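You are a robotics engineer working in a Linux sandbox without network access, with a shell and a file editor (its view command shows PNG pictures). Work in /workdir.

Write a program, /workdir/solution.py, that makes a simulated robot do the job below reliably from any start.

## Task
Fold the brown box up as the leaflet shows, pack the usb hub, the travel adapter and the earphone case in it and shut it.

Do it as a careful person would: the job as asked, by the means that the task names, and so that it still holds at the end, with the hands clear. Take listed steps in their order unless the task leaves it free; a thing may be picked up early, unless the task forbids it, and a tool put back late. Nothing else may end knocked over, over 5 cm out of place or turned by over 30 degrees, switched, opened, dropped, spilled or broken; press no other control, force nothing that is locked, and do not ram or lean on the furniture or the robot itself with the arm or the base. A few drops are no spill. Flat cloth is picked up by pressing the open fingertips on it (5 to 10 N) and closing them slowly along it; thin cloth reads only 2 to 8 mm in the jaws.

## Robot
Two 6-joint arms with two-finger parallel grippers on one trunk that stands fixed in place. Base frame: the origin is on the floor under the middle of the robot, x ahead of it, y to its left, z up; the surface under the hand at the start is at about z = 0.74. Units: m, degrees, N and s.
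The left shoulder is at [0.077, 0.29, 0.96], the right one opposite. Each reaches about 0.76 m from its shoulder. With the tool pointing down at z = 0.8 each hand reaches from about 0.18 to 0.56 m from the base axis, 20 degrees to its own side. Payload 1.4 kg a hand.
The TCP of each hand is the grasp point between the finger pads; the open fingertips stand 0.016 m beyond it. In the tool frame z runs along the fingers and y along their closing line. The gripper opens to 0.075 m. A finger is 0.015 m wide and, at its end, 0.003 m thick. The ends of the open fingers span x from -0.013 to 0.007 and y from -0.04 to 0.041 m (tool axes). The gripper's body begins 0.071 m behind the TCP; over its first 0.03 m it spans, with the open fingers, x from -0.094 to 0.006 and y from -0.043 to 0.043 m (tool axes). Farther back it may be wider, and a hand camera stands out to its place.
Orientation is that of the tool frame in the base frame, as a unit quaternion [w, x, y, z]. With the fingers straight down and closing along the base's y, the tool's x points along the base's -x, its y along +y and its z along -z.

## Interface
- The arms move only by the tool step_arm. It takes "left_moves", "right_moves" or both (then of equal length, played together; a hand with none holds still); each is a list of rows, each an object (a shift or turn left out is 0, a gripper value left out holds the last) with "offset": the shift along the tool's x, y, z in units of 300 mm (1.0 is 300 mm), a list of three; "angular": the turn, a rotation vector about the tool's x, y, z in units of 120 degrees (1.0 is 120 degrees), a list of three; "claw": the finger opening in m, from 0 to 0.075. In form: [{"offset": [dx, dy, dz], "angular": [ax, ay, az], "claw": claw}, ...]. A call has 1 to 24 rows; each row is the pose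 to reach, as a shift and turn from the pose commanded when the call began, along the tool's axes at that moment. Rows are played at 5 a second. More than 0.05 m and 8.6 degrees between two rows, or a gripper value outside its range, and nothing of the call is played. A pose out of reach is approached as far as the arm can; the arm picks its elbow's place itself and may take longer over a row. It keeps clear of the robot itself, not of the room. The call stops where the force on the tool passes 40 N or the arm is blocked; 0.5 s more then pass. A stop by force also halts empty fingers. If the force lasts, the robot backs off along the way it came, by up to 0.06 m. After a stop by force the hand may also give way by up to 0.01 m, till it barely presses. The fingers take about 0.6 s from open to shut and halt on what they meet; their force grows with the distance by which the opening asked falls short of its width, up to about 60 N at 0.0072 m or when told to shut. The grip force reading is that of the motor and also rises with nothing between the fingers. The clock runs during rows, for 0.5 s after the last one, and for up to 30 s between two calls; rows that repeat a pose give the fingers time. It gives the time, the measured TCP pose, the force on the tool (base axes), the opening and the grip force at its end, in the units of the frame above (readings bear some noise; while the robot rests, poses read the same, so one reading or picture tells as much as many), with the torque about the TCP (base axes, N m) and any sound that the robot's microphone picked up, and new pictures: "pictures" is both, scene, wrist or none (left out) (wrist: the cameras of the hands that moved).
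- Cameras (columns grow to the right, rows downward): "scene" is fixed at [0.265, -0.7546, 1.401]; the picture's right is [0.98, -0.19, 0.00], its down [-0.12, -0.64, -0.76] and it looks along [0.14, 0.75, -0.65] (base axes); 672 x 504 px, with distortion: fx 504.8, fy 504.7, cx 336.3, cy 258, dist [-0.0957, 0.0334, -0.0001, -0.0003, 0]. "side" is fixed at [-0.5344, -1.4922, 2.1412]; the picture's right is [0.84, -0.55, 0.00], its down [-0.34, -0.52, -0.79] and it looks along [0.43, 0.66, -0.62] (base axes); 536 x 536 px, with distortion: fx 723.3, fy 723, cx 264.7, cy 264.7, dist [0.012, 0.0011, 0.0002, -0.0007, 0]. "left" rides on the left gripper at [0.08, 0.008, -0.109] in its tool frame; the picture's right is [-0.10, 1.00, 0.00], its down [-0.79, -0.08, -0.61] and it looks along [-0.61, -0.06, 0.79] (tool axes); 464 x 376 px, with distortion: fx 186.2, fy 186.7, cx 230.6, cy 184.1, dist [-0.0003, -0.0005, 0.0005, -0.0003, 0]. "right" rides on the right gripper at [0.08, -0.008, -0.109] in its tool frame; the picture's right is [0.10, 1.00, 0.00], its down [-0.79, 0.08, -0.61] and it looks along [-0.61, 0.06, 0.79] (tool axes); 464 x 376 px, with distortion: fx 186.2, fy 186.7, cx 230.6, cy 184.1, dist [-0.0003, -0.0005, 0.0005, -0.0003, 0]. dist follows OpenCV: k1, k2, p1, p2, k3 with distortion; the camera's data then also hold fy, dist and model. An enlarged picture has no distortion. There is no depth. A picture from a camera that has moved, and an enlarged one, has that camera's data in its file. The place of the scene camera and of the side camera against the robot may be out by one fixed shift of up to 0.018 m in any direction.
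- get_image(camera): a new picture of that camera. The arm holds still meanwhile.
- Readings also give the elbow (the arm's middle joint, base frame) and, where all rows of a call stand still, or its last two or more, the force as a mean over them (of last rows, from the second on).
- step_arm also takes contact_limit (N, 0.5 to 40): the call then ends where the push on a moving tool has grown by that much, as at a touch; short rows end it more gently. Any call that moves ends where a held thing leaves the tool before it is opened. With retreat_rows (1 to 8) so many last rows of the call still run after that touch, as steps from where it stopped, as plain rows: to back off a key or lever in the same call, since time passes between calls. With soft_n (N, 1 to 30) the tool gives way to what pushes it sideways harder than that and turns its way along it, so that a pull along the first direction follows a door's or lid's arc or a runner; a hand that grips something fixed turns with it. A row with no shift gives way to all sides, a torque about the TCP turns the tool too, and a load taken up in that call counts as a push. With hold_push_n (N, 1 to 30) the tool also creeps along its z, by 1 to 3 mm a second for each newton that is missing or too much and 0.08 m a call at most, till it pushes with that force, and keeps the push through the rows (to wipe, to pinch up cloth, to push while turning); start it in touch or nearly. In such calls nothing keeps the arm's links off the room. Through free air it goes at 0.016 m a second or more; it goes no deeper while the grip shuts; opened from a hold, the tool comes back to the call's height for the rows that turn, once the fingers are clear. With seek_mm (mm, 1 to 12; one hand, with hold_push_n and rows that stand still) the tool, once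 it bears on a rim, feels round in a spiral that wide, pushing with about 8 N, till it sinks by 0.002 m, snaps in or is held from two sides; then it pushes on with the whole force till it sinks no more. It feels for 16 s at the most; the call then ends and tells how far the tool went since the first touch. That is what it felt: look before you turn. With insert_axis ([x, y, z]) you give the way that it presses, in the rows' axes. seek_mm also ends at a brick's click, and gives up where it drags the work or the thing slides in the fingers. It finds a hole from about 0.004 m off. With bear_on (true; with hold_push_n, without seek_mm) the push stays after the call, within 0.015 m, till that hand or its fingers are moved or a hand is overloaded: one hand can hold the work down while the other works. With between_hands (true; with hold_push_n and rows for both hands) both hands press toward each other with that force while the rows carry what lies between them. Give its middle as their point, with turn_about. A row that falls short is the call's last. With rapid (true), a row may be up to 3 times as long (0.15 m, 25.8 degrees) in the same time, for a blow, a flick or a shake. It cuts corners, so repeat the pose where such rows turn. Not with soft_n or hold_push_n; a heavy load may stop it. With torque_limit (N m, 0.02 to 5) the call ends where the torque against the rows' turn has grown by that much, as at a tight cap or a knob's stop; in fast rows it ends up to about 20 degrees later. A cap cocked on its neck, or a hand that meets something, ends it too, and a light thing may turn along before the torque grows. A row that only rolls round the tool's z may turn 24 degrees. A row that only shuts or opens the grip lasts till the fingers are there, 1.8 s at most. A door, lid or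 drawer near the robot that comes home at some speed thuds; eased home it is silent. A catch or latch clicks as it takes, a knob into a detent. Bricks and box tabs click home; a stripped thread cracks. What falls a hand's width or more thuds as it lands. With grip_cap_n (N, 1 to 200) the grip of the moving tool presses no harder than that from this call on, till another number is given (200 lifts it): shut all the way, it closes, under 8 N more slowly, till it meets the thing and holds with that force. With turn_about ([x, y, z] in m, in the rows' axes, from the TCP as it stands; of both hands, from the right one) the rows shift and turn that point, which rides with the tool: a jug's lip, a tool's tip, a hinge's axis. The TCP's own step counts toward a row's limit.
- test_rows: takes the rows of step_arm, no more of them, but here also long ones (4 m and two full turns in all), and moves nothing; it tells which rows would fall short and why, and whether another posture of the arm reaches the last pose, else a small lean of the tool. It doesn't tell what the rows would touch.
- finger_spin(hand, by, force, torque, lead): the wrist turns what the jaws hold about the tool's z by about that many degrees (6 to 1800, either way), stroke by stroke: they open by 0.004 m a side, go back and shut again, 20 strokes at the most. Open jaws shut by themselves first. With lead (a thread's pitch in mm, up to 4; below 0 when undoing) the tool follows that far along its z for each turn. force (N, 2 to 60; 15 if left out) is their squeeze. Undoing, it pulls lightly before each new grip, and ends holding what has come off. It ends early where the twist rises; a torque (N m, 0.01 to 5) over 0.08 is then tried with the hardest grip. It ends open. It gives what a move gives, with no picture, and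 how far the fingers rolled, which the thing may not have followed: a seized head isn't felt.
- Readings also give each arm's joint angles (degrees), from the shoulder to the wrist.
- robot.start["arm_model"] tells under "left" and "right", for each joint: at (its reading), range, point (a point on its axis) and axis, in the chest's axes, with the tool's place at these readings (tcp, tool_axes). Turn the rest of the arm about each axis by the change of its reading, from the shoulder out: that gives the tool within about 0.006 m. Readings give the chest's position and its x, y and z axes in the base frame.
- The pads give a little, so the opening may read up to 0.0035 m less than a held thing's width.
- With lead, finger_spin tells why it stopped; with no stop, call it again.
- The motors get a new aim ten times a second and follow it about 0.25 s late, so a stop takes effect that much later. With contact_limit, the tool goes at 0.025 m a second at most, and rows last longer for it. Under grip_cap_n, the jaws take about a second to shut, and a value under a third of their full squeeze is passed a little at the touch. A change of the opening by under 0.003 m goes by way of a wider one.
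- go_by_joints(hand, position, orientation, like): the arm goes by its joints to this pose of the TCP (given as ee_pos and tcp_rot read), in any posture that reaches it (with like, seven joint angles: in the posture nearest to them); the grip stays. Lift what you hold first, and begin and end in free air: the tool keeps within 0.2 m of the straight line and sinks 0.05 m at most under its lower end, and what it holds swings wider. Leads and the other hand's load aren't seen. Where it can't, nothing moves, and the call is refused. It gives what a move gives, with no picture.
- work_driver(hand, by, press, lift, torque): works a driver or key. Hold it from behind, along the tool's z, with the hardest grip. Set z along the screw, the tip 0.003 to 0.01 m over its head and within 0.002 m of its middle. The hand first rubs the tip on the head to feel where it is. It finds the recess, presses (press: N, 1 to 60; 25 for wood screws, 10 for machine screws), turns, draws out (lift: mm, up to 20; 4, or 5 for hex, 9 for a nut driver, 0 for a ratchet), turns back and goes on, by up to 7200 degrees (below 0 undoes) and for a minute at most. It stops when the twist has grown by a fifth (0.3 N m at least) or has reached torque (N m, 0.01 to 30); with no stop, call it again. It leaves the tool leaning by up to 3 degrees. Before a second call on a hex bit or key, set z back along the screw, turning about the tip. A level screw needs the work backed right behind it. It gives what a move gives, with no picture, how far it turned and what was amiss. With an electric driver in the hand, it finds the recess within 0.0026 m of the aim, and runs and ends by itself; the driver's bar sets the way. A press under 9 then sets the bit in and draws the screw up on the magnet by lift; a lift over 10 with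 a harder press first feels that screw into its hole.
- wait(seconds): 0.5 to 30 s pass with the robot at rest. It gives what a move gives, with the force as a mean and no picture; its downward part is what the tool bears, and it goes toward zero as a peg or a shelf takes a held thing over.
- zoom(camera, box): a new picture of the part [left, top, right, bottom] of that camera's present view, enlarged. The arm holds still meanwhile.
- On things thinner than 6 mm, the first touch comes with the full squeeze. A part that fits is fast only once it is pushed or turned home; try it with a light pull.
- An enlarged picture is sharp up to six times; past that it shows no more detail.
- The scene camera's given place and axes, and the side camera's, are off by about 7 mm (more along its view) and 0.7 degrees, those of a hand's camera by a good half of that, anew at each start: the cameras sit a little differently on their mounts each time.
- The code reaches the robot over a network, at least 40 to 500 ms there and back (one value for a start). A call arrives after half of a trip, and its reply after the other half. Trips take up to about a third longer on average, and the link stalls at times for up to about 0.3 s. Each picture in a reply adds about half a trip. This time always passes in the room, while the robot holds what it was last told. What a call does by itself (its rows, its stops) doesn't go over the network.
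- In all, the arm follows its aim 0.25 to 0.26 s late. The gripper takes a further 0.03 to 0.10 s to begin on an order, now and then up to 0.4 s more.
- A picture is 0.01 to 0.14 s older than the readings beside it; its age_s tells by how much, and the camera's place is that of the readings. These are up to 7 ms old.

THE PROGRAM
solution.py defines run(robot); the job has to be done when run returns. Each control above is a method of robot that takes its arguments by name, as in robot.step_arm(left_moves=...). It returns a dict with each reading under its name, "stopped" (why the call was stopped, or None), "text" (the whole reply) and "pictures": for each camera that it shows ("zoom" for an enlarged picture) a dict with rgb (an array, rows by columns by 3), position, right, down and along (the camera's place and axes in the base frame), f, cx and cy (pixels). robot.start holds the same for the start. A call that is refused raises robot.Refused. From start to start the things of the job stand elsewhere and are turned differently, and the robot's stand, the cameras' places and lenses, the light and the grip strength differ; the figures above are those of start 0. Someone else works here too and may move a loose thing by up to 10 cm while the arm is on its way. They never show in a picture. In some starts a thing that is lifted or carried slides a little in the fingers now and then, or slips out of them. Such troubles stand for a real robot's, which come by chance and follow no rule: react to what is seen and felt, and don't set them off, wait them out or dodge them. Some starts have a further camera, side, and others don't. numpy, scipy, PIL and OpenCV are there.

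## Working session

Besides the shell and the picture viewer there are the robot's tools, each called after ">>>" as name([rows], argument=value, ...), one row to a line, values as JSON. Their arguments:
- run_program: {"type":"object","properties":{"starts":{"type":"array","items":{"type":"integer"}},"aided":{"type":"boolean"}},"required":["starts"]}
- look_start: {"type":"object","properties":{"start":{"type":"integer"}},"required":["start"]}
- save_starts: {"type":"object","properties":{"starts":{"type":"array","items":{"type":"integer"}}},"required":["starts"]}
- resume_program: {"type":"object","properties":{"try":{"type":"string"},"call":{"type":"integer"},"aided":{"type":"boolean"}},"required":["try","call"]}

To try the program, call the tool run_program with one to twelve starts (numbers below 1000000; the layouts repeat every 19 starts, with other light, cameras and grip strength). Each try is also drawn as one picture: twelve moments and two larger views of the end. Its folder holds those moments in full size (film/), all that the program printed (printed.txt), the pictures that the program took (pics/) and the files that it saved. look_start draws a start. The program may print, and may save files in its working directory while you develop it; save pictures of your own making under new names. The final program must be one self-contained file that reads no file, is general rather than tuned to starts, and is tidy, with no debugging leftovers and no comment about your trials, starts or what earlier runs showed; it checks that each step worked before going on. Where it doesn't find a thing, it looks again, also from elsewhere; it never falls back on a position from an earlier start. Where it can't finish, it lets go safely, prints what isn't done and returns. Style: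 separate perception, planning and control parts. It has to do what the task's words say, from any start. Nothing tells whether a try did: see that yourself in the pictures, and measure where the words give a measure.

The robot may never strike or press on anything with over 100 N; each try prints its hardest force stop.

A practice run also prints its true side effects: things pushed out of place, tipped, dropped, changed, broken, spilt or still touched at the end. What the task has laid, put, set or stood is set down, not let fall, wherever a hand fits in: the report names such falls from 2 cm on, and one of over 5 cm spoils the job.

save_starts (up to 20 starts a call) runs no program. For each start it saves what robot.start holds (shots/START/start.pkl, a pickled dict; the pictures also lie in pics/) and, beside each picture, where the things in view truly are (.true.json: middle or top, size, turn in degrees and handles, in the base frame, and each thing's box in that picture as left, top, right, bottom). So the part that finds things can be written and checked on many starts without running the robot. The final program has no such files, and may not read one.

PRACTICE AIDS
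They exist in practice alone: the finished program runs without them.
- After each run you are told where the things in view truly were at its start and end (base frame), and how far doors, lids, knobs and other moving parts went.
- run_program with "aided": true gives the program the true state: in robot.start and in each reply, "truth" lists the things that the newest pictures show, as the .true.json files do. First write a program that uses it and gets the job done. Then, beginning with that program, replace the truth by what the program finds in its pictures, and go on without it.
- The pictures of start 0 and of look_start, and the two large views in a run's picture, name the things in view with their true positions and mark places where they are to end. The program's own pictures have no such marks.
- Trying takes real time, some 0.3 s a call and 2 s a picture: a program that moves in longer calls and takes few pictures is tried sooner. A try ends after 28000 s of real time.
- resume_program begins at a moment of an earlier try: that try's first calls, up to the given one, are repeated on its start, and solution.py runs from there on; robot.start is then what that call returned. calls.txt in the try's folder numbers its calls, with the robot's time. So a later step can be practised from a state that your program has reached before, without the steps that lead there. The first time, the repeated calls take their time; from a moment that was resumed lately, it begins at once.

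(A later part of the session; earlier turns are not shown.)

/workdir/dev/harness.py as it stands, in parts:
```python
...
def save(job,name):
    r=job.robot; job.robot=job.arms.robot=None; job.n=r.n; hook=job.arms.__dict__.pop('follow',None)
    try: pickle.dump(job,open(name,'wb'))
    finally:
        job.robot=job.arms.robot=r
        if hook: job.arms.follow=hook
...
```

```bash
cd /workdir; cat src/h_job.py
```

```text
# ---------------------------------------------------------------- the job

class Job(Folder):
    """The steps of the leaflet and the packing; each is checked, and tried again if it hasn't worked."""

    def attempt(self, action, tries=4):
        for left in range(tries - 1, -1, -1):
            try:
                return action()
            except Trouble:
                if not left:
                    raise
                self.let_go()

    def stow_items(self):
        """Put the items out of the blank's way and, as far as there is room, where they are handy for the packing."""
        plan = self.planner
        for _ in range(16):
            blocked = keep_clear(self.table, self.box, self.station)
            in_way = [i for i in self.items if (self.table.cover([i.block]) & blocked).any()]
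            todo = in_way + [i for i in self.items if i not in in_way and not plan.packing(i, plan.ready)]
            ways = (plan.stowing, todo), (plan.handing_over, todo), (plan.clearing, in_way), (plan.drawing, in_way)
            moves = ((item, way(item, self.box, blocked)) for way, items in ways for item in items)
            item, move = next((pair for pair in moves if pair[1]), (None, None))
            if not move:
                break
            self.move_item(item, move)
        if in_way:
            self.review(in_way)
            raise Trouble("the %s can't be put aside" % in_way[0].name)

    def make_room(self):
        """Clear the place where the box is to be folded, and draw the blank there."""
        self.stow_items()
        self.stand_by("right")
        self.look_from("left", (0, 60, 110), self.planner.leaning("left", self.box.frame(vec(0, 0.06, 0))))
        self.place_box(self.station + DRAWN_IN)
        self.stow_items()

    def start_inner_wall(self):
        """Lift the end of the front wall off the table, for a finger to get under it later."""
        self.prise("left", Crease("inner wall", (0, 144.5, 1.5), (0, 1, 0), 47.8, 156), DOWN, 22)

    def raise_side(self, k):
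        crease = Crease(END[k] + " side", (k * 81.5, 40, 1.5), (k, 0, 0), 50, 167)

        def measure():
            low = self.box.angle(crease.name) < 65
            for end in () if low else ("front", "back"):
                self.box.expect("%s %s ear" % (END[k], end), -7, 12)
            self.stand_by("right")
            self.look_from("left", *SIDE_VIEWS[k][not low])
        self.place_box(self.station + (DRAWN_IN if k > 0 else PUSHED_OUT))
        self.prise("left", crease, rz(-90) @ DOWN, 16 - 2 * k, 1 - 2 * k, SIDE_VIEWS[k][0])
        self.fold("left", crease, ry(8 * k) @ rx(-22) @ rz(-90) @ DOWN, 85, 148,
                  ((-k * 50, -55, 3), rx(35) @ rz(90 + 20 * k) @ DOWN), measure, staged=True)

    def fold_ear(self, k, hand):
        name = "%s %s ear" % (END[k], "front" if hand == "left" else "back")
        view = (-35 - 25 * k, SIDE[hand] * 30, 80), rz(SIDE[hand] * (30 * k - 90)) @ DOWN
        if self.box.cases:
            self.look_from(hand, *view)
        self.place_box(self.station, (0.012, 0.02, 5))
        self.stand_by(*HANDS)
        self.clamp(OTHER[hand], k)
        self.swing_ear(hand, k, name, 143 if hand == "left" else 153)
        self.arms.follow({OTHER[hand]: self.arms.aim(OTHER[hand])}, rest=0)
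        self.arms.grip(OTHER[hand], 0.03, rows=3, grip_cap_n=200)
        self.stand_by(OTHER[hand])
        self.look_from(hand, *view)
        if self.box.angle(name) < 70:
            raise Trouble("the %s isn't folded in" % name)

    def front_stands(self):
        self.stand_by("right")
        self.look_from("left", (-20, 20, 110), ry(-20) @ DOWN)
        return self.box.angle("front wall") > 80

    def lock_front(self):
        if self.front_stands() and self.arms.clicks >= 2:
            return
        self.place_box(self.station, (0.012, 0.02, 5))
        self.stand_by("right")
        self.look_from("left", (0, 170, 95), rx(-25) @ DOWN)
        self.hold("right", (0, -56, 3), rx(35) @ rz(90) @ DOWN)
        self.arms.clicks = 0
        if self.box.angle("front wall") < 80:
            self.roll_wall()
        else:
            self.travel({"left": self.wall_finger(66, 48, 0, 32, heel=HEEL)[0]}, 0.032)
        self.pinch_wall()
        self.click_wall()
        if not self.front_stands():
            raise Trouble("the tabs don't hold")

    def fold_lid_part(self, k):
        """The near wing (-1), the flap (0) or the far wing (1)."""
        self.place_box(self.station, (0.012, 0.02, 5))
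        holder = (0, -190, 3), rx(-42) @ DOWN
        if k:
            crease = Crease(END[k] + " wing", (k * 77.2, -250, 1.5), (k, 0, 0), 41.6, 147)
            self.prise("right", crease, rz(90) @ DOWN, 17, 1 - 2 * k)
            crease.point[1], R = -260, ry(8 * k) @ rx(30) @ rz(90) @ DOWN
            self.fold("right", crease, R, 86, 154, holder, partial(self.look_from, "right", (k * 30, -270, 80), R, 0.045))
        else:
            crease, R = Crease("flap", (0, -300.7, 1.5), (0, -1, 0), 40.3, 143), rx(10) @ DOWN
            self.prise("right", crease, DOWN, 17)
            self.fold("right", crease, R, 56, 107, holder, partial(self.look_from, "right", (0, -275, 80), R, 0.045))

    def raise_back_wall(self):
        for _ in range(3):
            self.stand_by("right")
            self.look_from("left", (0, 10, 150), rx(-30) @ rz(-80) @ DOWN)
            if self.box.angle("back wall") > 25:
                return
            self.stand_by("left")
            self.place_box(self.station, (0.012, 0.02, 5))
            self.raise_back()
        raise Trouble("the back wall doesn't come up")

    def pack(self):
        plan, box = self.planner, self.box
        plan.ready = box
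        for _ in range(10):
            todo = [i for i in self.items if not is_packed(i, box)]
            if not todo:
                return
            blocked = cv2.dilate(self.table.cover(box.solids()), np.ones((33, 33)))
            stowing, clearing, drawing = (partial(way, blocked=blocked) for way in (plan.stowing, plan.clearing, plan.drawing))
            ways = [(way, [item]) for item in todo for way in (plan.packing, partial(plan.packing, anyhow=True), stowing)]
            ways += [(plan.tidying, [i for i in self.items if i not in todo]), (clearing, todo), (drawing, todo)]
            moves = ((item, way(item, box)) for way, items in ways for item in items)
            item, move = next((pair for pair in moves if pair[1]), (None, None))
            if not move:
                self.review(todo)
                raise Trouble("there is no way to take the " + todo[0].name)
            self.move_item(item, move)
        raise Trouble("the items don't stay in the box")

    def shut(self):
        for _ in range(3):
            self.stand_by("right")
            self.look_from("left", (0, 60, 170), rx(-20) @ rz(-60) @ DOWN)
            if self.box.angle("back wall") + self.box.angle("lid") > 174:
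                return
            self.close_lid()
            self.arms.wait(3)
        raise Trouble("the lid doesn't stay shut")

    def steps(self):
        steps = [("find the things", self.survey), ("make room", self.make_room), ("measure the blank", self.refine),
                 ("start the inner wall", self.start_inner_wall)]
        steps += [("raise the %s side" % END[k], partial(self.raise_side, k)) for k in (1, -1)]
        steps += [("fold in a %s ear" % END[k], partial(self.fold_ear, k, h)) for k in (1, -1) for h in HANDS]
        steps += [("lock the front wall", self.lock_front)]
        steps += [("fold the " + (END[k] + " wing" if k else "flap"), partial(self.fold_lid_part, k)) for k in (0, -1, 1)]
        return steps + [("raise the back wall", self.raise_back_wall), ("pack the items", self.pack),
                        ("shut the lid", self.shut), ("take the hands away", partial(self.stand_by, *HANDS))]


def run(robot):
    job = Job(robot)
    steps = job.steps()
    for i, (_, step) in enumerate(steps):
        try:
            job.attempt(step)
        except (Trouble, robot.Refused) as trouble:
            print("Not done: %s (%s)." % (", ".join(name for name, _ in steps[i:]), trouble))
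            with suppress(Trouble, robot.Refused):
                job.let_go()
            return
    print("The box is folded, packed and shut.")
```

View /workdir/runs/106_start82/film.png

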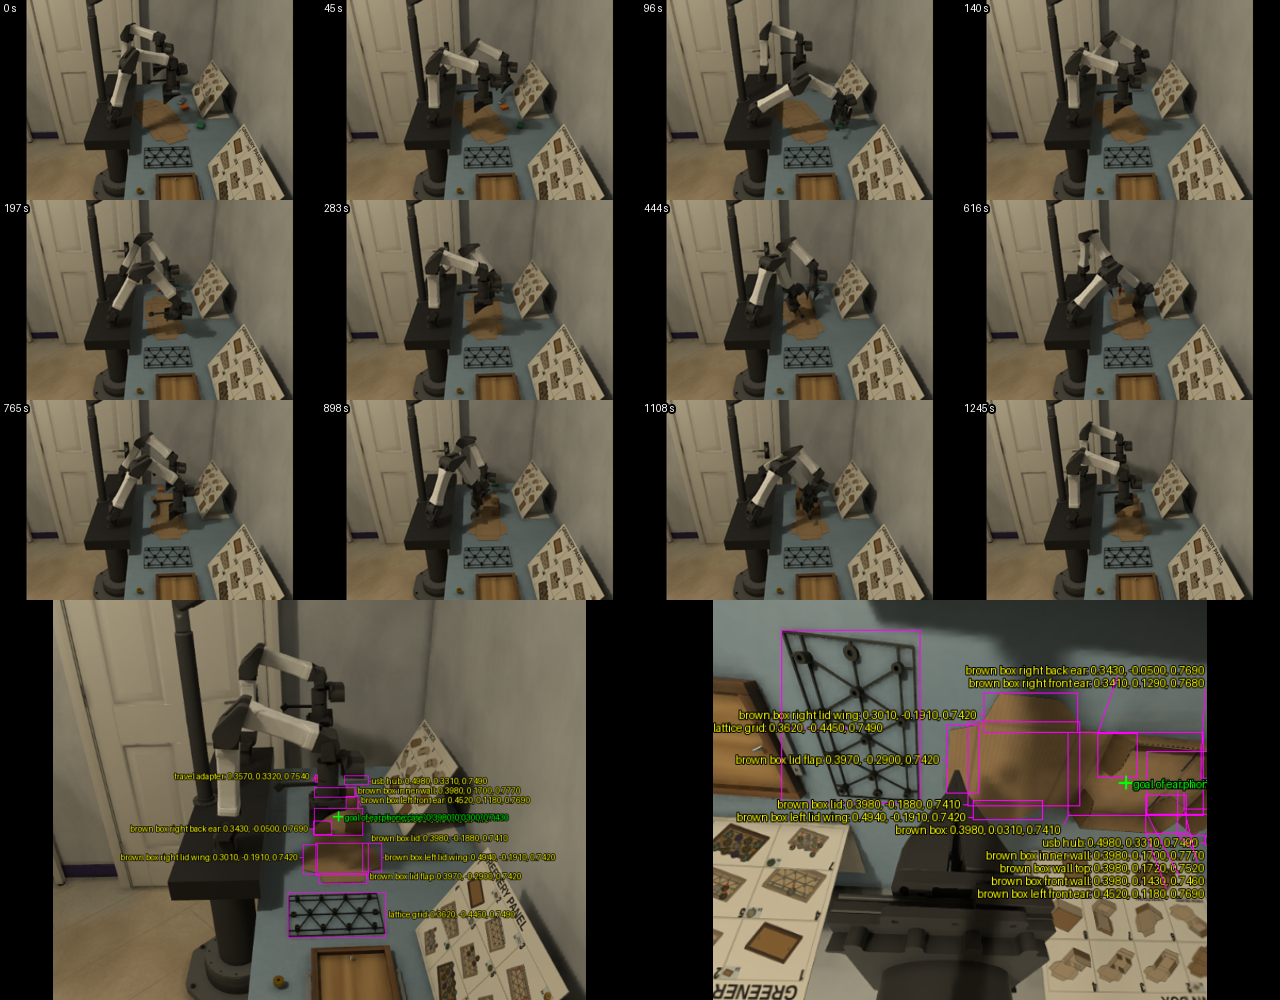

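View /workdir/runs/106_start105/film.png

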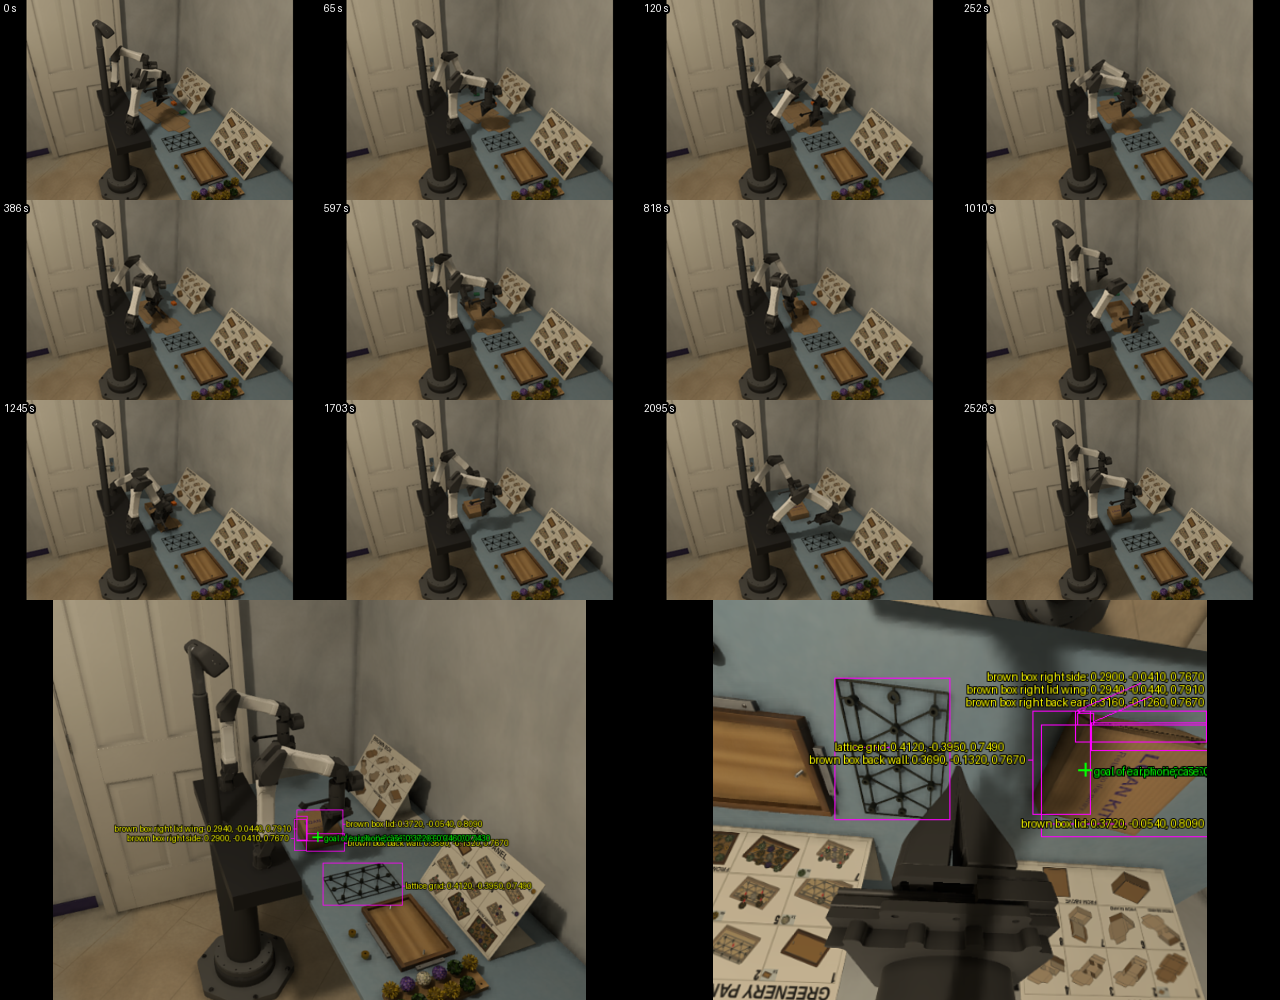

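```bash
cd /workdir; ls runs/106_start82/pics | wc -l; ls runs/106_start82/pics | grep png | tail -40 | tr '\n' ' '; echo; tail -5 runs/106_start82/calls.txt | cut -c1-400; ls runs/106_start105/pics | grep png | tail -50 | tr '\n' ' '; cat src/b_things.py
```

```text
180
193_left.png 203_left.png 205_left.png 217_left.png 219_left.png 237_left.png 239_left.png 267_left.png 270_left.png 298_left.png 305_left.png 311_left.png 317_left.png 326_left.png 329_left.png 340_left.png 342_left.png 358_left.png 361_left.png 384_left.png 387_left.png 410_left.png 417_left.png 427_left.png 439_left.png 448_right.png 460_right.png 471_left.png 484_left.png 493_right.png 506_right.png 510_left.png 516_left.png 521_left.png 553_left.png 556_left.png 589_left.png 592_left.png 622_left.png 625_left.png 
589 1235.0 s step_arm
590 1236.6 s step_arm
591 1239.2 s step_arm
592 1240.8 s step_arm
593 1245.3 s step_arm
597_right.png 607_right.png 609_right.png 628_right.png 633_right.png 642_right.png 653_right.png 663_right.png 665_right.png 684_right.png 688_left.png 692_right.png 707_left.png 710_left.png 720_left.png 722_left.png 724_left.png 726_left.png 728_left.png 732_right.png 737_left.png 741_right.png 745_left.png 748_left.png 750_left.png 752_left.png 755_left.png 759_right.png 764_left.png 768_right.png 772_left.png 775_left.png 777_left.png 780_left.png 789_left.png 793_left.png 804_left.png 806_left.png 809_left.png 835_left.png 839_left.png 866_left.png 869_left.png 901_left.png 904_left.png 932_left.png 935_left.png 963_left.png 966_left.png 997_left.png # ---------------------------------------------------------------- models of the things

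def prism(outline, height):
    """Corners (m) of an outline (mm) at the bottom and at that height."""
    return np.array([[(x, y, z) for x, y in outline] for z in (0, height)]) * MM


def both_halves(half):
    return half + [(-x, y) for x, y in half[::-1]]


def rectangle(a, b):
    return both_halves([(a, b), (a, -b)])


class Panel:
    """A piece of the blank. Box frame (mm): from the middle of the floor, X to the far side, Y to the front wall."""

    def __init__(self, parent, hinge, out, outline):
        self.parent, self.hinge, self.axis = parent, vec(*hinge, 1.5) * MM, cross(vec(*out, 0), UP)
        self.corners = prism(outline, 3).reshape(-1, 3)
        points, ways = [], []
        for a, b in zip(np.array(outline), np.roll(outline, -1, 0)):
            length = np.linalg.norm(b - a)
            for s in np.linspace(3, length - 3, int(length / 5)) if length > 10 else []:
                points.append(a + (b - a) * s / length)
                ways.append(np.r_[(b - a) / length, 0])
        self.rim, self.ways = prism(points, 3), np.array(ways)
        edge = np.array(outline, np.float32)
        grid = [(x, y) for x in np.arange(edge[:, 0].min(), edge[:, 0].max() + 1, 3, float)
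                for y in np.arange(edge[:, 1].min(), edge[:, 1].max() + 1, 3, float)]
        self.skin = prism([p for p in grid if cv2.pointPolygonTest(edge, p, True) > -1.5], 3).reshape(-1, 3)


def blank_panels():
    panels = {
        "floor": Panel(None, (0, 0), (1, 0), both_halves([(81.5, 86.6), (81.5, -86.5)])),
        "front wall": Panel("floor", (0, 86.6), (0, 1), both_halves([(82.3, 137.8), (82.3, 86.6)])),
        "wall top": Panel("front wall", (0, 137.8), (0, 1), both_halves([(78.1, 144.5), (78.5, 137.8)])),
        "inner wall": Panel("wall top", (0, 144.5), (0, 1), both_halves([(75.3, 192.3), (78.1, 144.5)])),
        "back wall": Panel("floor", (0, -86.5), (0, -1), both_halves([(81, -86.5), (81, -137.4)])),
        "lid": Panel("back wall", (0, -137.4), (0, -1), both_halves([(77.2, -137.4), (77.2, -300.7)])),
        "flap": Panel("lid", (0, -300.7), (0, -1), both_halves([(71.1, -300.7), (60, -340.8)]))}
    for k, end in END.items():
        for name, parent, hinge, out, outline in [
                ("side", "floor", (81.5, 0), (1, 0), [(81.5, 83.3), (131.5, 83.3), (131.5, -83.3), (81.5, -83.3)]),
                ("front ear", end + " side", (0, 83.3), (0, 1),
                 [(84.3, 83.3), (84.3, 142.2), (120, 142.2), (129.7, 122.4), (129.7, 83.3)]),
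                ("back ear", end + " side", (0, -83.3), (0, -1),
                 [(129.7, -83.3), (129.7, -120.5), (119.7, -140.6), (84, -140.6), (84, -83.3)]),
                ("wing", "lid", (77.2, 0), (1, 0),
                 [(77.2, -143), (84.6, -144.6), (94.1, -150.7), (103.4, -160.9), (111.6, -174.4), (118.8, -189.8),
                  (118.8, -275.6), (77.2, -290.7)]),
                ("tab", "inner wall", (0, 0), (0, 1), [(27.3, 192.3), (29, 195.2), (60, 195.2), (61.5, 192.3)])]:
            panels[end + " " + name] = Panel(parent, vec(*hinge) * (k, 1), vec(*out) * (k, 1),
                                             np.array(outline) * (k, 1))
    return panels


END = {-1: "near", 1: "far"}
PANELS = blank_panels()
CREASES = [name for name in PANELS if name != "floor" and "tab" not in name]
RANGES = {"ear": (-75, 130), "side": (-10, 98)}


def on_table(x, y, yaw, height=0.0):
    return Pose(vec(x, y, TABLE_Z + height), rz(yaw))


class Box:
    """What is known of the box: x, y, turn and the angle of each crease (degrees), with their covariance."""

    def __init__(self, x, y, yaw):
        self.state = np.r_[x, y, yaw, np.zeros(len(CREASES))]
        self.cov = np.diag(np.r_[1e-8, 1e-8, 1e-4, np.full(len(CREASES), 0.1)])
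        self.cases = ()

    @property
    def frame(self):
        return on_table(*self.state[:3])

    def angle(self, crease):
        return self.state[3 + CREASES.index(crease)]

    def doubt(self, crease):
        i = 3 + CREASES.index(crease)
        return np.sqrt(self.cov[i, i])

    def expect(self, crease, angle, doubt):
        i = 3 + CREASES.index(crease)
        self.cov[i], self.cov[:, i] = 0, 0
        self.state[i], self.cov[i, i] = angle, doubt ** 2

    def either(self, *cases):
        """Some creases stand in one of these ways (angles and doubt); till a picture tells, in the first."""
        self.cases = cases[1:] and cases
        angles, doubt = cases[0]
        for (crease, angle), spread in zip(angles.items(), np.broadcast_to(doubt, len(angles))):
            self.expect(crease, angle, spread)

    def loosen(self, shift, turn):
        least = np.maximum(1.5 ** 2 - np.diag(self.cov)[3:], 0)
        self.cov += np.diag(np.r_[shift ** 2, shift ** 2, turn ** 2, least])

    def poses(self, state=None):
        """For each panel, what takes its points from the flat blank to where they are."""
        state = self.state if state is None else state
        angles, poses = dict(zip(CREASES, np.radians(state[3:]))), {None: on_table(*state[:3])}
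        for name, panel in PANELS.items():
            R = rot(panel.axis * angles.get(name, 0))
            poses[name] = poses[panel.parent] * Pose(panel.hinge - R @ panel.hinge, R)
        return poses

    def solids(self, state=None):
        poses = self.poses(state)
        return [poses[name](panel.corners) for name, panel in PANELS.items()]


class Item:
    """A thing to pack: a block (mm) that lies at x, y and a turn.

    The part that shows its colour is given by the rounding of its corners and its insets at some heights.
    A row of dark blue ports may run along its top."""

    def __init__(self, name, colour, size, rounding, insets, ports=()):
        self.name, self.colour, self.size, self.ports = name, colour, vec(*size), vec(*ports) * MM
        self.state, self.foot = None, 0.0
        self.sole = MM * np.array([(x * size[0], y * size[1], 0) for x in np.linspace(-0.5, 0.5, 9)
                                   for y in np.linspace(-0.5, 0.5, 5)])
        self.shape = MM * np.array([(u * (size[0] / 2 - rounding + r * c), v * (size[1] / 2 - rounding + r * s), z)
                                    for z, r in [(z, rounding - inset) for z, inset in insets.items()]
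                                    for c, s in ((1, 0.27), (0.73, 0.73), (0.27, 1)) for u in (-1, 1) for v in (-1, 1)])

    @property
    def frame(self):
        return on_table(*self.state, self.foot)

    @property
    def block(self):
        return self.frame(prism(rectangle(*self.size[:2] / 2), self.size[2]).reshape(-1, 3))

    def solids(self, state=None):
        return [on_table(*(self.state if state is None else state), self.foot)(self.shape)]


ITEMS = [("usb hub", "grey", (95, 32, 18), 3, {16: 0.5, 18: 1}, (-31, -10.3, 10.3, 31)),
         ("travel adapter", "orange", (52, 40, 28), 6, {1: 3, 4: 1, 24: 1, 27: 3}),
         ("earphone case", "green", (62, 44, 24), 13, {1: 6, 6: 0, 18: 0, 23: 6})]
```

```bash
cd /workdir; python -c "
from PIL import Image, ImageDraw
import glob,os
def sheet(run,names,out,cols=3,s=1):
    ims=[Image.open(f'runs/{run}/pics/{n}.png').convert('RGB') for n in names]
    w,h=464*s,376*s
    S=Image.new('RGB',(int(w*cols),int(h*((len(ims)+cols-1)//cols))))
    for i,(im,n) in enumerate(zip(ims,names)):
        im=im.resize((int(w),int(h))).point(lambda v:min(255,v*1.5)); ImageDraw.Draw(im).text((4,4),n,fill='yellow'); S.paste(im,(int(w*(i%cols)),int(h*(i//cols))))
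    S.save(out)
sheet('106_start82',['439_left','484_left','516_left','521_left','553_left','556_left','589_left','592_left','625_left'],'/tmp/a.png')
"; ls runs/106_start105/pics | grep png | sort -n | tail -42 | tr '\n' ' '; cat src/d_plan.py | sed -n 1,110p
```

```text
732_right.png 737_left.png 741_right.png 745_left.png 748_left.png 750_left.png 752_left.png 755_left.png 759_right.png 764_left.png 768_right.png 772_left.png 775_left.png 777_left.png 780_left.png 789_left.png 793_left.png 804_left.png 806_left.png 809_left.png 835_left.png 839_left.png 866_left.png 869_left.png 901_left.png 904_left.png 932_left.png 935_left.png 963_left.png 966_left.png 997_left.png 1000_left.png 1028_left.png 1031_left.png 1059_left.png 1062_left.png 1093_left.png 1096_left.png 1124_left.png 1127_left.png 1155_left.png 1158_left.png # ---------------------------------------------------------------- planning

WORK_AREA = prism(both_halves([(150, 235), (150, -365)]), 0)[0]
PARKING_STRIP = prism(both_halves([(100, 345), (100, 235)]), 0)[0]
STATION_X, DRAWN_IN, PUSHED_OUT = 0.388, vec(-0.028, 0, 0), vec(0.009, 0, 0)
FRONT_FLAT = {"front wall": 0, "wall top": 0, "inner wall": 24}, (5, 2, 6)
FRONT_SLIPPED = {"front wall": 28, "wall top": 6, "inner wall": 55}, (13, 4, 15)
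FRONT_SPRUNG = {"front wall": 52, "wall top": 31, "inner wall": 73}, (5, 4, 8)
FRONT_LOCKED = {"front wall": 90, "wall top": 86, "inner wall": 94}, 2
ROLL_X, HEEL = -56, 25
LID_RAISED = {"back wall": 38, "lid": -3}, 8
LID_SPRUNG = {"back wall": 52, "lid": 45, "flap": 62}, 10
LID_AJAR = {"back wall": 85, "lid": 72, "flap": 65}, 8
LID_SHUT = {"back wall": 88, "lid": 92, "flap": 86}, 5
READY_TO_PACK = {**FRONT_LOCKED[0], **LID_RAISED[0], "flap": 62,
                 **{end + " " + part: 90 for end in END.values() for part in ("side", "front ear", "back ear", "wing")}}
SLOTS = {"usb hub": (0, -36), "earphone case": (-31, 26), "travel adapter": (40, 26)}

Grasp = namedtuple("Grasp", "hand pose width opening")
Transfer = namedtuple("Transfer", "grasp goal foot")


def look_pose(hand, x, y, z, yaw, lean):
    """A fingertip pose of the left hand, or its mirror image for the right one."""
    return Pose(vec(x, SIDE[hand] * y, z), rz(SIDE[hand] * yaw) @ ry(-lean) @ DOWN)


SURVEY = [{h: look_pose(h, *view) for h, view in zip(HANDS, pair)} for pair in [
    ((0.30, 0.17, 0.95, 0, 0), (0.30, 0.17, 0.95, 0, 0)), ((0.43, 0.32, 0.92, 20, 22), (0.40, 0.03, 0.90, -70, 12)),
    ((0.43, 0.20, 0.91, 0, 25), (0.45, 0.12, 0.90, -15, 25)), ((0.45, 0.06, 0.90, -25, 25), (0.44, 0.28, 0.91, 0, 25)),
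    ((0.38, 0.06, 0.89, -80, 12), (0.40, 0.36, 0.92, 30, 15)), ((0.38, 0.17, 0.89, 60, 0), (0.36, 0.20, 0.89, -110, 0)),
    ((0.32, 0.20, 0.89, -120, 0), (0.38, 0.17, 0.89, 60, 0))]]

# Places (box frame), leans about x and turns of both hands that are like those of the folding.
WORK_VIEWS = [(((100, 70, 75), 0, -90), ((90, -260, 75), 30, 90)), (((-50, 50, 75), -22, -90), ((-50, -250, 75), 0, 90)),
              (((85, 50, 75), -38, -90), ((0, -310, 70), 5, 0)), (((0, 60, 80), -50, 0), ((0, -230, 85), 45, 0)),
              (((0, 200, 75), -30, 0), ((85, -50, 75), 38, 90)), (((0, 160, 70), 0, 0), ((-30, -70, 80), 35, 90)),
              (((70, 120, 75), -20, 60), ((70, -120, 75), 20, -60)), (((-40, 110, 75), -25, 60), ((-40, -110, 75), 25, -60))]

# Places (box frame) and turns of the left hand from which a side's angle shows: a small one, and one near the upright.
SIDE_VIEWS = {1: 2 * [((60, 20, 75), rz(45) @ DOWN)], -1: [((-90, 0, 75), DOWN), ((-40, 0, 75), rz(45) @ DOWN)]}


def heading(R):
    """The turn of a tool about the upright, in degrees from the one that has its camera toward the robot."""
    M = R @ DOWN
    return np.degrees(np.arctan2(M[1, 0] - M[0, 1], M[0, 0] + M[1, 1]))


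def between(a, b, step=0.03):
    """Poses from a to b. The wrist turns the way that it can: never through the backward heading."""
    turn = heading(b.R) - heading(a.R)
    level = Pose(b.p, rz(-turn) @ b.R)
    n = 1 + int(max(np.linalg.norm(b.p - a.p) / step, abs(turn) / 7, a.gap(level)[1] / 7))
    return [Pose(a.toward(level, t).p, rz(turn * t) @ a.toward(level, t).R) for t in np.linspace(0, 1, n + 1)]


@cache
def gripper_points(opening):
    """Points on the outside of the hand, from the middle of the fingertips."""
    points = []
    for back in (0, 7, 14, 21, 28, 36, 45, 55, 70):
        low, high = np.interp(back, (0, 30, 42, 55), (-6.5, -38, -62, -104)), np.interp(back, (0, 55), (6.5, 11))
        thick = np.interp(back, (0, 15, 30, 50, 55), (2, 6, 10, 20, 26))
        points += [(x, k * (opening * 500 + y), -back) for x in np.linspace(low, high, int((high - low) / 9) + 2)
                   for y in (0, thick) for k in (-1, 1)]
    points += [(x, y, -83) for x in range(-100, 11, 10) for y in range(-50, 51, 10)]
    points += [(x, y, -back) for x, back in ((35, 112), (50, 112), (65, 110), (80, 108), (95, 108), (110, 120))
               for y in (-24, -8, 8, 24)]
    points += [(38 * np.cos(a), 38 * np.sin(a), -back) for a in np.arange(0, 6.2, 0.4) for back in (120, 160, 200, 250)]
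    return np.array(points) * MM


class Relief:
    """How high the things on the table stand, each taken to be wider by a margin."""

    def __init__(self, table, box, items, margin):
        self.table, heights = table, table.heights.copy()
        for name, pose in box.poses().items():
            if name:
                skin = pose(PANELS[name].skin)
                np.maximum.at(heights, table.cells(skin), (skin[:, 2] - TABLE_Z).astype(np.float32))
        for item in items:
            heights = np.maximum(heights, table.cover([item.block]) * np.float32(item.foot + item.size[2] * MM))
        size = 2 * round(margin / table.CELL) + 1
        self.heights = cv2.dilate(heights, cv2.getStructuringElement(cv2.MORPH_ELLIPSE, (size, size)))

    def room(self, points):
        return (points[:, 2] - TABLE_Z - self.heights[self.table.cells(points)]).min()

    def over(self, poses, points, gap):
        """These poses of a body, raised to one arch that keeps its points this far over everything."""
        need = np.array([pose.p[2] + max(0, gap - self.room(pose(points))) for pose in poses])
        need = np.max([need, np.r_[need[1:], 0], np.r_[0, need[:-1]]], 0)
        arch = np.minimum(np.maximum.accumulate(need), np.maximum.accumulate(need[::-1])[::-1])
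        return [Pose(np.r_[pose.p[:2], z], pose.R) for pose, z in zip(poses, arch)]


def choose_station(table):
    """Where to fold the box: square to the robot, with room for the hands and, beside it, for the items."""
    def cost(y):
        taken = [(table.cover([on_table(STATION_X, y, 0)(area)]) > table.free).sum() for area in (WORK_AREA, PARKING_STRIP)]
        return abs(y - 0.05) + 3e-4 * taken[0] + 5e-5 * taken[1]
    return vec(STATION_X, min(np.arange(0.02, 0.101, 0.005), key=cost), 0)


def keep_clear(table, box, station):
    """The part of the table that the blank passes over on its way to the station, and that the work there takes."""
    goal = np.r_[station + DRAWN_IN, box.state[3:]]
    swept = table.cover([s for t in np.linspace(0, 1, 12) for s in box.solids(box.state + (goal - box.state) * t)])
```

View /tmp/a.png

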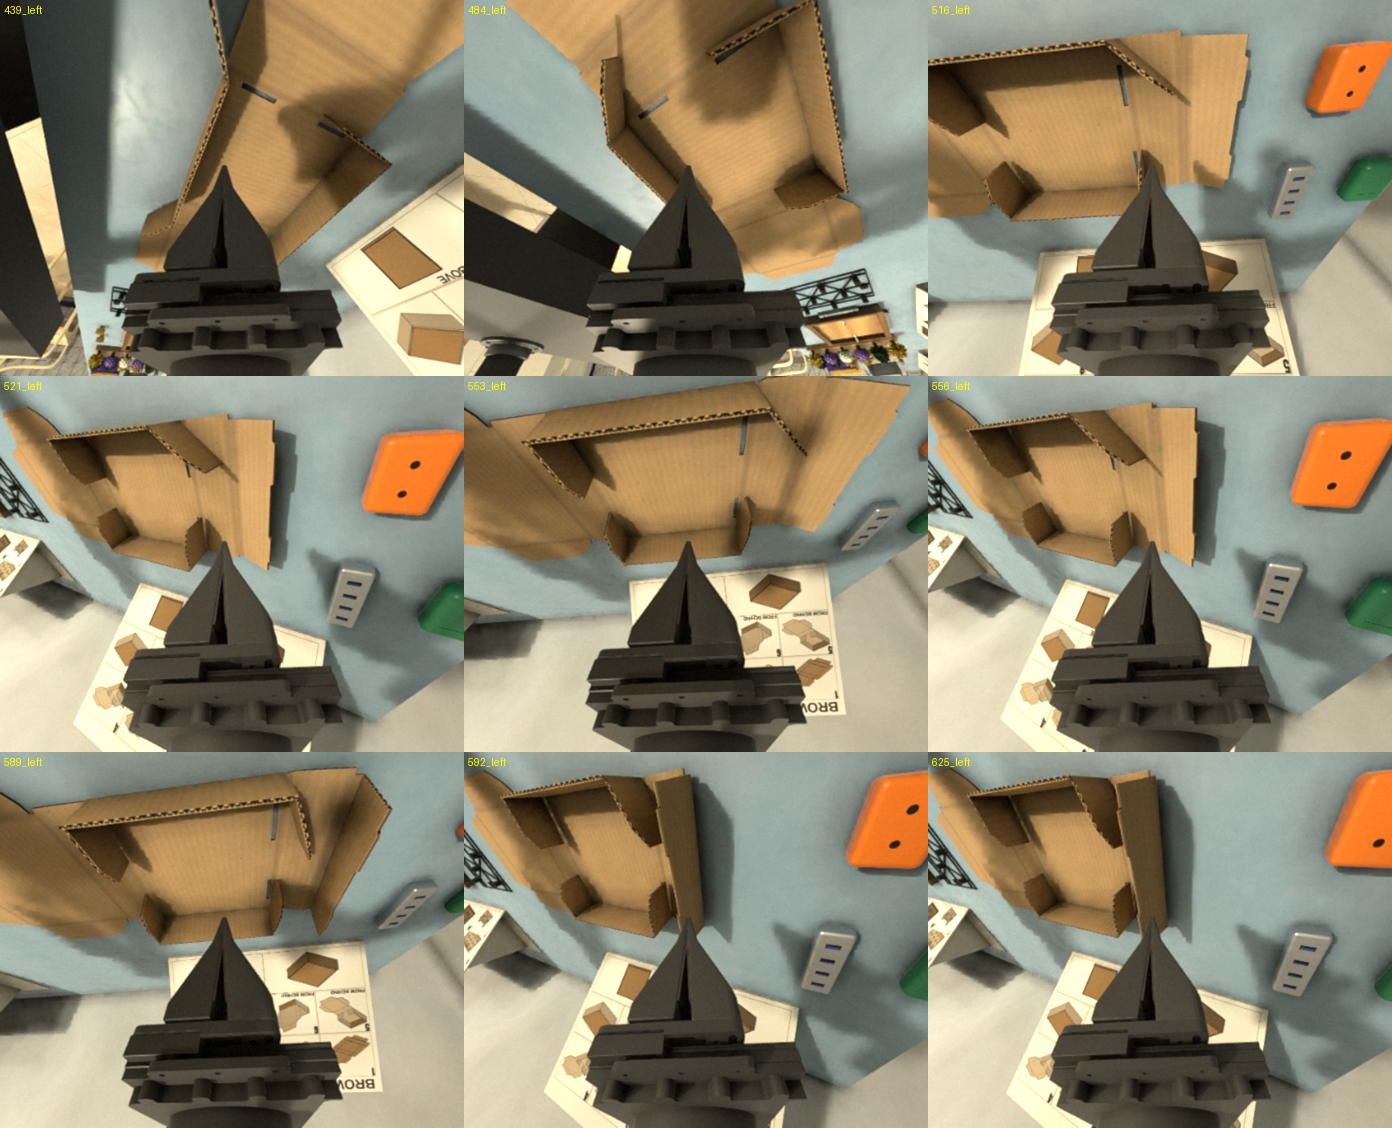

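```bash
cd /workdir; cat > dev/sheet.py <<'E'
from PIL import Image, ImageDraw
def sheet(run,names,out,cols=3,s=1,g=1.5):
    ims=[Image.open(f'/workdir/runs/{run}/pics/{n}.png').convert('RGB') for n in names]
    w,h=464*s,376*s
    S=Image.new('RGB',(int(w*cols),int(h*((len(ims)+cols-1)//cols))))
    for i,(im,n) in enumerate(zip(ims,names)):
        im=im.resize((int(w),int(h))).point(lambda v:min(255,v*g)); ImageDraw.Draw(im).text((4,4),n,fill='yellow'); S.paste(im,(int(w*(i%cols)),int(h*(i//cols))))
    S.save(out)
E
python -c "
import sys; sys.path.insert(0,'dev')
from sheet import sheet
sheet('106_start105',['793_left','806_left','809_left','835_left','839_left','866_left','901_left','997_left','1158_left'],'/tmp/a.png')
"; cat src/c_see.py | sed -n 150,330p
```

```text
        beyond = at[face, rows][:, None] + out[:, None] * vec(0.9, 2.5, 4.5)[:, None]
        keep = usable & ~sample(mask, beyond * 3 + 1).any(1) & sample(picture.clear.view(np.uint8), beyond).all(1)
        found.append((rims[face, rows][keep], out[keep], owner[keep]))
    return [np.concatenate(part) for part in zip(*found)]


def card_edges(picture, at, out, radius):
    """How far along each way out the card gives way to the table (pixels), whether it does, and whether that is in view."""
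    steps, side = np.arange(-radius - 4, radius + 4.1, 0.5), 8
    line = at[:, None] + out[:, None] * steps[:, None]
    card, table = (sample(picture.masks[c].astype(np.float32), line) for c in ("card", "table"))
    colour = sample(cv2.GaussianBlur(picture.rgb.astype(np.float32), (0, 0), 0.6), line)
    warm = np.log((colour[..., 0] + 2) / (colour[..., 2] + 2))
    seen = (card + table > 0.5)[:, [len(steps) // 2 - side, len(steps) // 2 + side]].all(1)
    fits = (card[:, :-2 * side] > 0.5) & (table[:, 2 * side:] > 0.5)
    drop = (warm[:, side - 2:-side - 2] - warm[:, side + 2:2 - side]) * (1 - 0.4 * np.abs(steps[side:-side]) / radius)
    first = np.where(fits, drop, 0).argmax(1)
    rows = np.arange(len(at))
    run = colour[rows[:, None], first[:, None] + np.arange(2 * side + 1)]
    inner = run[:, :3].sum(1)
    blue = run[..., 2] - run[..., 0] * (inner[:, 2:] + 1) / (inner[:, :1] + 1)
    share = np.clip(blue / np.maximum(blue[:, -4:].mean(1, keepdims=True), 1), -0.2, 1.2)
    return steps[first + 2 * side] + 0.25 - 0.5 * share.sum(1), fits[rows, first] & (drop[rows, first] > 0.12), seen


def fit_box(box, picture, camera, camera_doubt, radii):
    """Fit the box's state and the camera to the card's edges.

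    Gives the state, the camera, their joint covariance, the edges that agree and their share of those expected."""
    state, n = box.state.copy(), len(box.state)
    prior = np.zeros((n + 6, n + 6))
    prior[:n, :n], prior[n:, n:] = np.linalg.inv(box.cov), np.diag(np.repeat(camera_doubt, 3) ** -2.0)
    moved, first, information, agree, share = np.zeros(n + 6), camera, prior, 0, 0.0
    for radius in radii:
        poses = box.poses(state)
        points, out, owner = card_outline(picture, poses, camera)
        if len(points) < 10:
            break
        at = picture.pixels(points, camera)
        miss, ok, seen = card_edges(picture, at, out, radius)
        pull = np.stack([((picture.pixels(points + 1e-5 * e, camera) - at) * out).sum(1) / 1e-5 for e in np.eye(3)], 1)
        J = np.zeros((len(points), n + 6))
        J[:, :2], J[:, 2] = pull[:, :2], np.radians(np.cross(points - poses[None].p, pull)[:, 2])
        for i, name in enumerate(PANELS):
            mine = owner == i
            while mine.any() and name:
                panel = PANELS[name]
                if name in CREASES:
                    torque = np.cross(points[mine] - poses[name](panel.hinge), pull[mine])
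                    J[mine, 3 + CREASES.index(name)] = np.radians(torque @ (poses[name].R @ panel.axis))
                name = panel.parent
        J[:, n:n + 3], J[:, n + 3:] = -pull, -np.cross(points - camera.p, pull)
        step = np.zeros(n + 6)
        for _ in range(4):
            weight = ok / (1 + ((miss - J @ step) / max(0.6, radius / 4)) ** 2) / max(1.0, radius / 3) ** 2
            information = prior + J.T @ (J * weight[:, None])
            step = np.linalg.solve(information, J.T @ (weight * miss) - prior @ moved)
        moved += step
        state, camera = box.state + moved[:n], Pose(first.p + moved[n:n + 3], rot(moved[n + 3:]) @ first.R)
        agree = int((ok & (np.abs(miss - J @ step) < 1.2)).sum())
        share = agree / max((ok | seen).sum(), len(points) / 2)
    return state, camera, np.linalg.inv(information), agree, share


def track_box(box, picture):
    """Bring what is known of the box up to date from a picture. False if the box isn't made out in it."""
    cover, cases, still = overlap(box, [picture], "card", ["table"], 0.5), box.cases, np.zeros(len(CREASES))
    kept = box.state.copy()

    def match(case):
        box.either(case)
        best = climb(cover, box.state, np.r_[0.006, 0.006, 2, still], np.r_[0.003, 0.003, 1, still + 1])[1]
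        return best + 100 * (case is cases[0])

    def score(state):
        return cover(state) - 25 * (((state - before) / spread) ** 2).sum()
    for lost in (False, True):
        if lost:
            search_box(box, [picture], 0.1, 20)
        if cases:
            box.either(max(cases, key=match))
        state, before, spread = box.state.copy(), box.state.copy(), np.sqrt(np.diag(box.cov))
        doubtful = spread > np.r_[0, 0, 0, still + 4]
        for _ in range(2):
            for i in np.flatnonzero(doubtful[3:]) + 3:
                trials, limits = np.tile(state, (25, 1)), RANGES.get(CREASES[i - 3].split()[-1], (-10, 130))
                trials[:, i] = np.clip(before[i] + np.linspace(-3, 3, 25) * spread[i], *limits)
                state = max(trials, key=score)
            state = climb(score, state, doubtful * np.r_[0.004, 0.004, 1.5, still + 3], np.r_[0.002, 0.002, 0.7, still + 1.5])[0]
        box.state = state
        state, _, cov, agree, share = fit_box(box, picture, picture.camera, (0.001, 0.005), (8, 5, 3, 2, 2))
        if agree >= 30 and share >= 0.5:
            box.state, box.cov = state, cov[:len(state), :len(state)]
            return True
        box.state = kept.copy()
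        if cases:
            box.either(*cases)
    return False


def sight_blank(picture, guess, lost):
    """Where the camera is against the flat blank, with the weights of that; None if the blank isn't made out."""
    box = Box(*guess)
    search_box(box, [picture], 0.3 if lost else 0, 40 if lost else 0)
    _, camera, cov, agree, share = fit_box(box, picture, picture.camera, (0.02, 0.1), (16, 12, 8, 5, 3, 2, 2))
    if agree < 40 or share < 0.5:
        return None
    turn = np.kron(np.eye(2), box.frame.R.T)
    cov = 0.16 * turn @ cov[-6:, -6:] @ turn.T + np.diag(np.repeat([0.0003, 0.001], 3) ** 2)
    return box.frame.inv() * camera, np.linalg.cholesky(np.linalg.inv(cov)).T, box.state[:3]


class Calibration:
    """Learns the errors of both arms from their cameras' sights of the flat blank."""

    def __init__(self, models):
        self.models, self.sights, self.places = models, [], []

    def misfit(self, sight, errors, place):
        hand, joints, seen, weights, _ = sight
        camera = on_table(*place).inv() * self.models[hand].camera(joints, errors)
        return weights @ np.r_[seen.p - camera.p, rotvec(seen.R @ camera.R.T)]

    def solve(self, rounds):
        n = len(ArmModel.PRIOR)
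        scale = np.r_[ArmModel.PRIOR, ArmModel.PRIOR, np.tile([1, 1, 100], len(self.places))]
        for _ in range(rounds):
            x = np.concatenate([self.models[h].errors for h in HANDS] + self.places)
            A = np.diag(1 / scale ** 2)
            b = -A @ np.where(np.arange(len(x)) < 2 * n, x, 0)
            misses = [self.misfit(s, self.models[s[0]].errors, self.places[s[4]]) for s in self.sights]
            usual = max(12.0, 2 * np.median([m @ m for m in misses]))
            for sight, miss in zip(self.sights, misses):
                mine = np.r_[HANDS.index(sight[0]) * n + np.arange(n), 2 * n + 3 * sight[4] + np.arange(3)]
                J = np.stack([(self.misfit(sight, *np.split(x[mine] + 1e-6 * e, [n])) - miss) / 1e-6
                              for e in np.eye(n + 3)], 1)
                trust = 1 / (1 + miss @ miss / usual) if len(self.sights) > 6 and rounds > 2 else 1
                A[np.ix_(mine, mine)] += trust * J.T @ J
                b[mine] -= trust * J.T @ miss
            x += np.linalg.solve(A, b)
            self.models["left"].errors, self.models["right"].errors = x[:n], x[n:2 * n]
            self.places = list(x[2 * n:].reshape(-1, 3))

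    def learn(self, pictures, guess=None):
        """Add pictures of the blank lying at one place. Gives that place, if both hands have seen it."""
        epoch, seen = len(self.places), {h: 0 for h in HANDS}
        for picture in sorted(pictures, key=lambda p: -p.masks["card"].sum()):
            hand, known = picture.hand, len(self.places) > epoch
            lost = guess is None and not seen[hand]
            found = sight_blank(picture, self.places[epoch] if known else (0.37, 0.05, 0) if lost else guess, lost)
            if found:
                self.places += [] if known else [found[2]]
                self.sights.append((hand, picture.joints, *found[:2], epoch))
                seen[hand] += 1
                if seen[hand] < 3 and not epoch:
                    self.solve(2)
        if not any(seen.values()):
            return None
        self.solve(4)
        return self.places[epoch] if all(seen.values()) else None


def port_contrast(item, states, pictures):
    """How clearly, up to 1, the item's ports show as dark blue spots in each of these states."""
    x, y, turn = np.atleast_2d(states).T[..., None]
    along = (item.ports + np.diff(item.ports).mean() * vec(0, -0.5, 0.5)[:, None]).ravel()
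    points = np.dstack(np.broadcast_arrays(x + along * np.cos(np.radians(turn)), y + along * np.sin(np.radians(turn)),
                                           TABLE_Z + item.foot + item.size[2] * MM))
    total, weights = 0, 20
    for picture in pictures:
        camera = picture.camera
        clear, warm, light = (sample(image, picture.pixels(points, camera)).reshape(len(x), 3, -1)
                              for image in (picture.clear.view(np.uint8), picture.warm, picture.light))
        dips = np.minimum(*(level[:, 1:].min(1) - level[:, 0] for level in (warm, np.log(light + 2))))
        weight = clear.all(1) / ((points[:, :1] - camera.p) ** 2).sum(2)
        total, weights = total + (weight * np.clip(dips / 0.2, -1, 1)).sum(1), weights + weight.sum(1)
    return total / weights


def fit_item(item, pictures, starts, steps, least, scale=1.0, keep=3):
    """The item's best state near the best of these ones: by its silhouette, and then by its ports too."""
```

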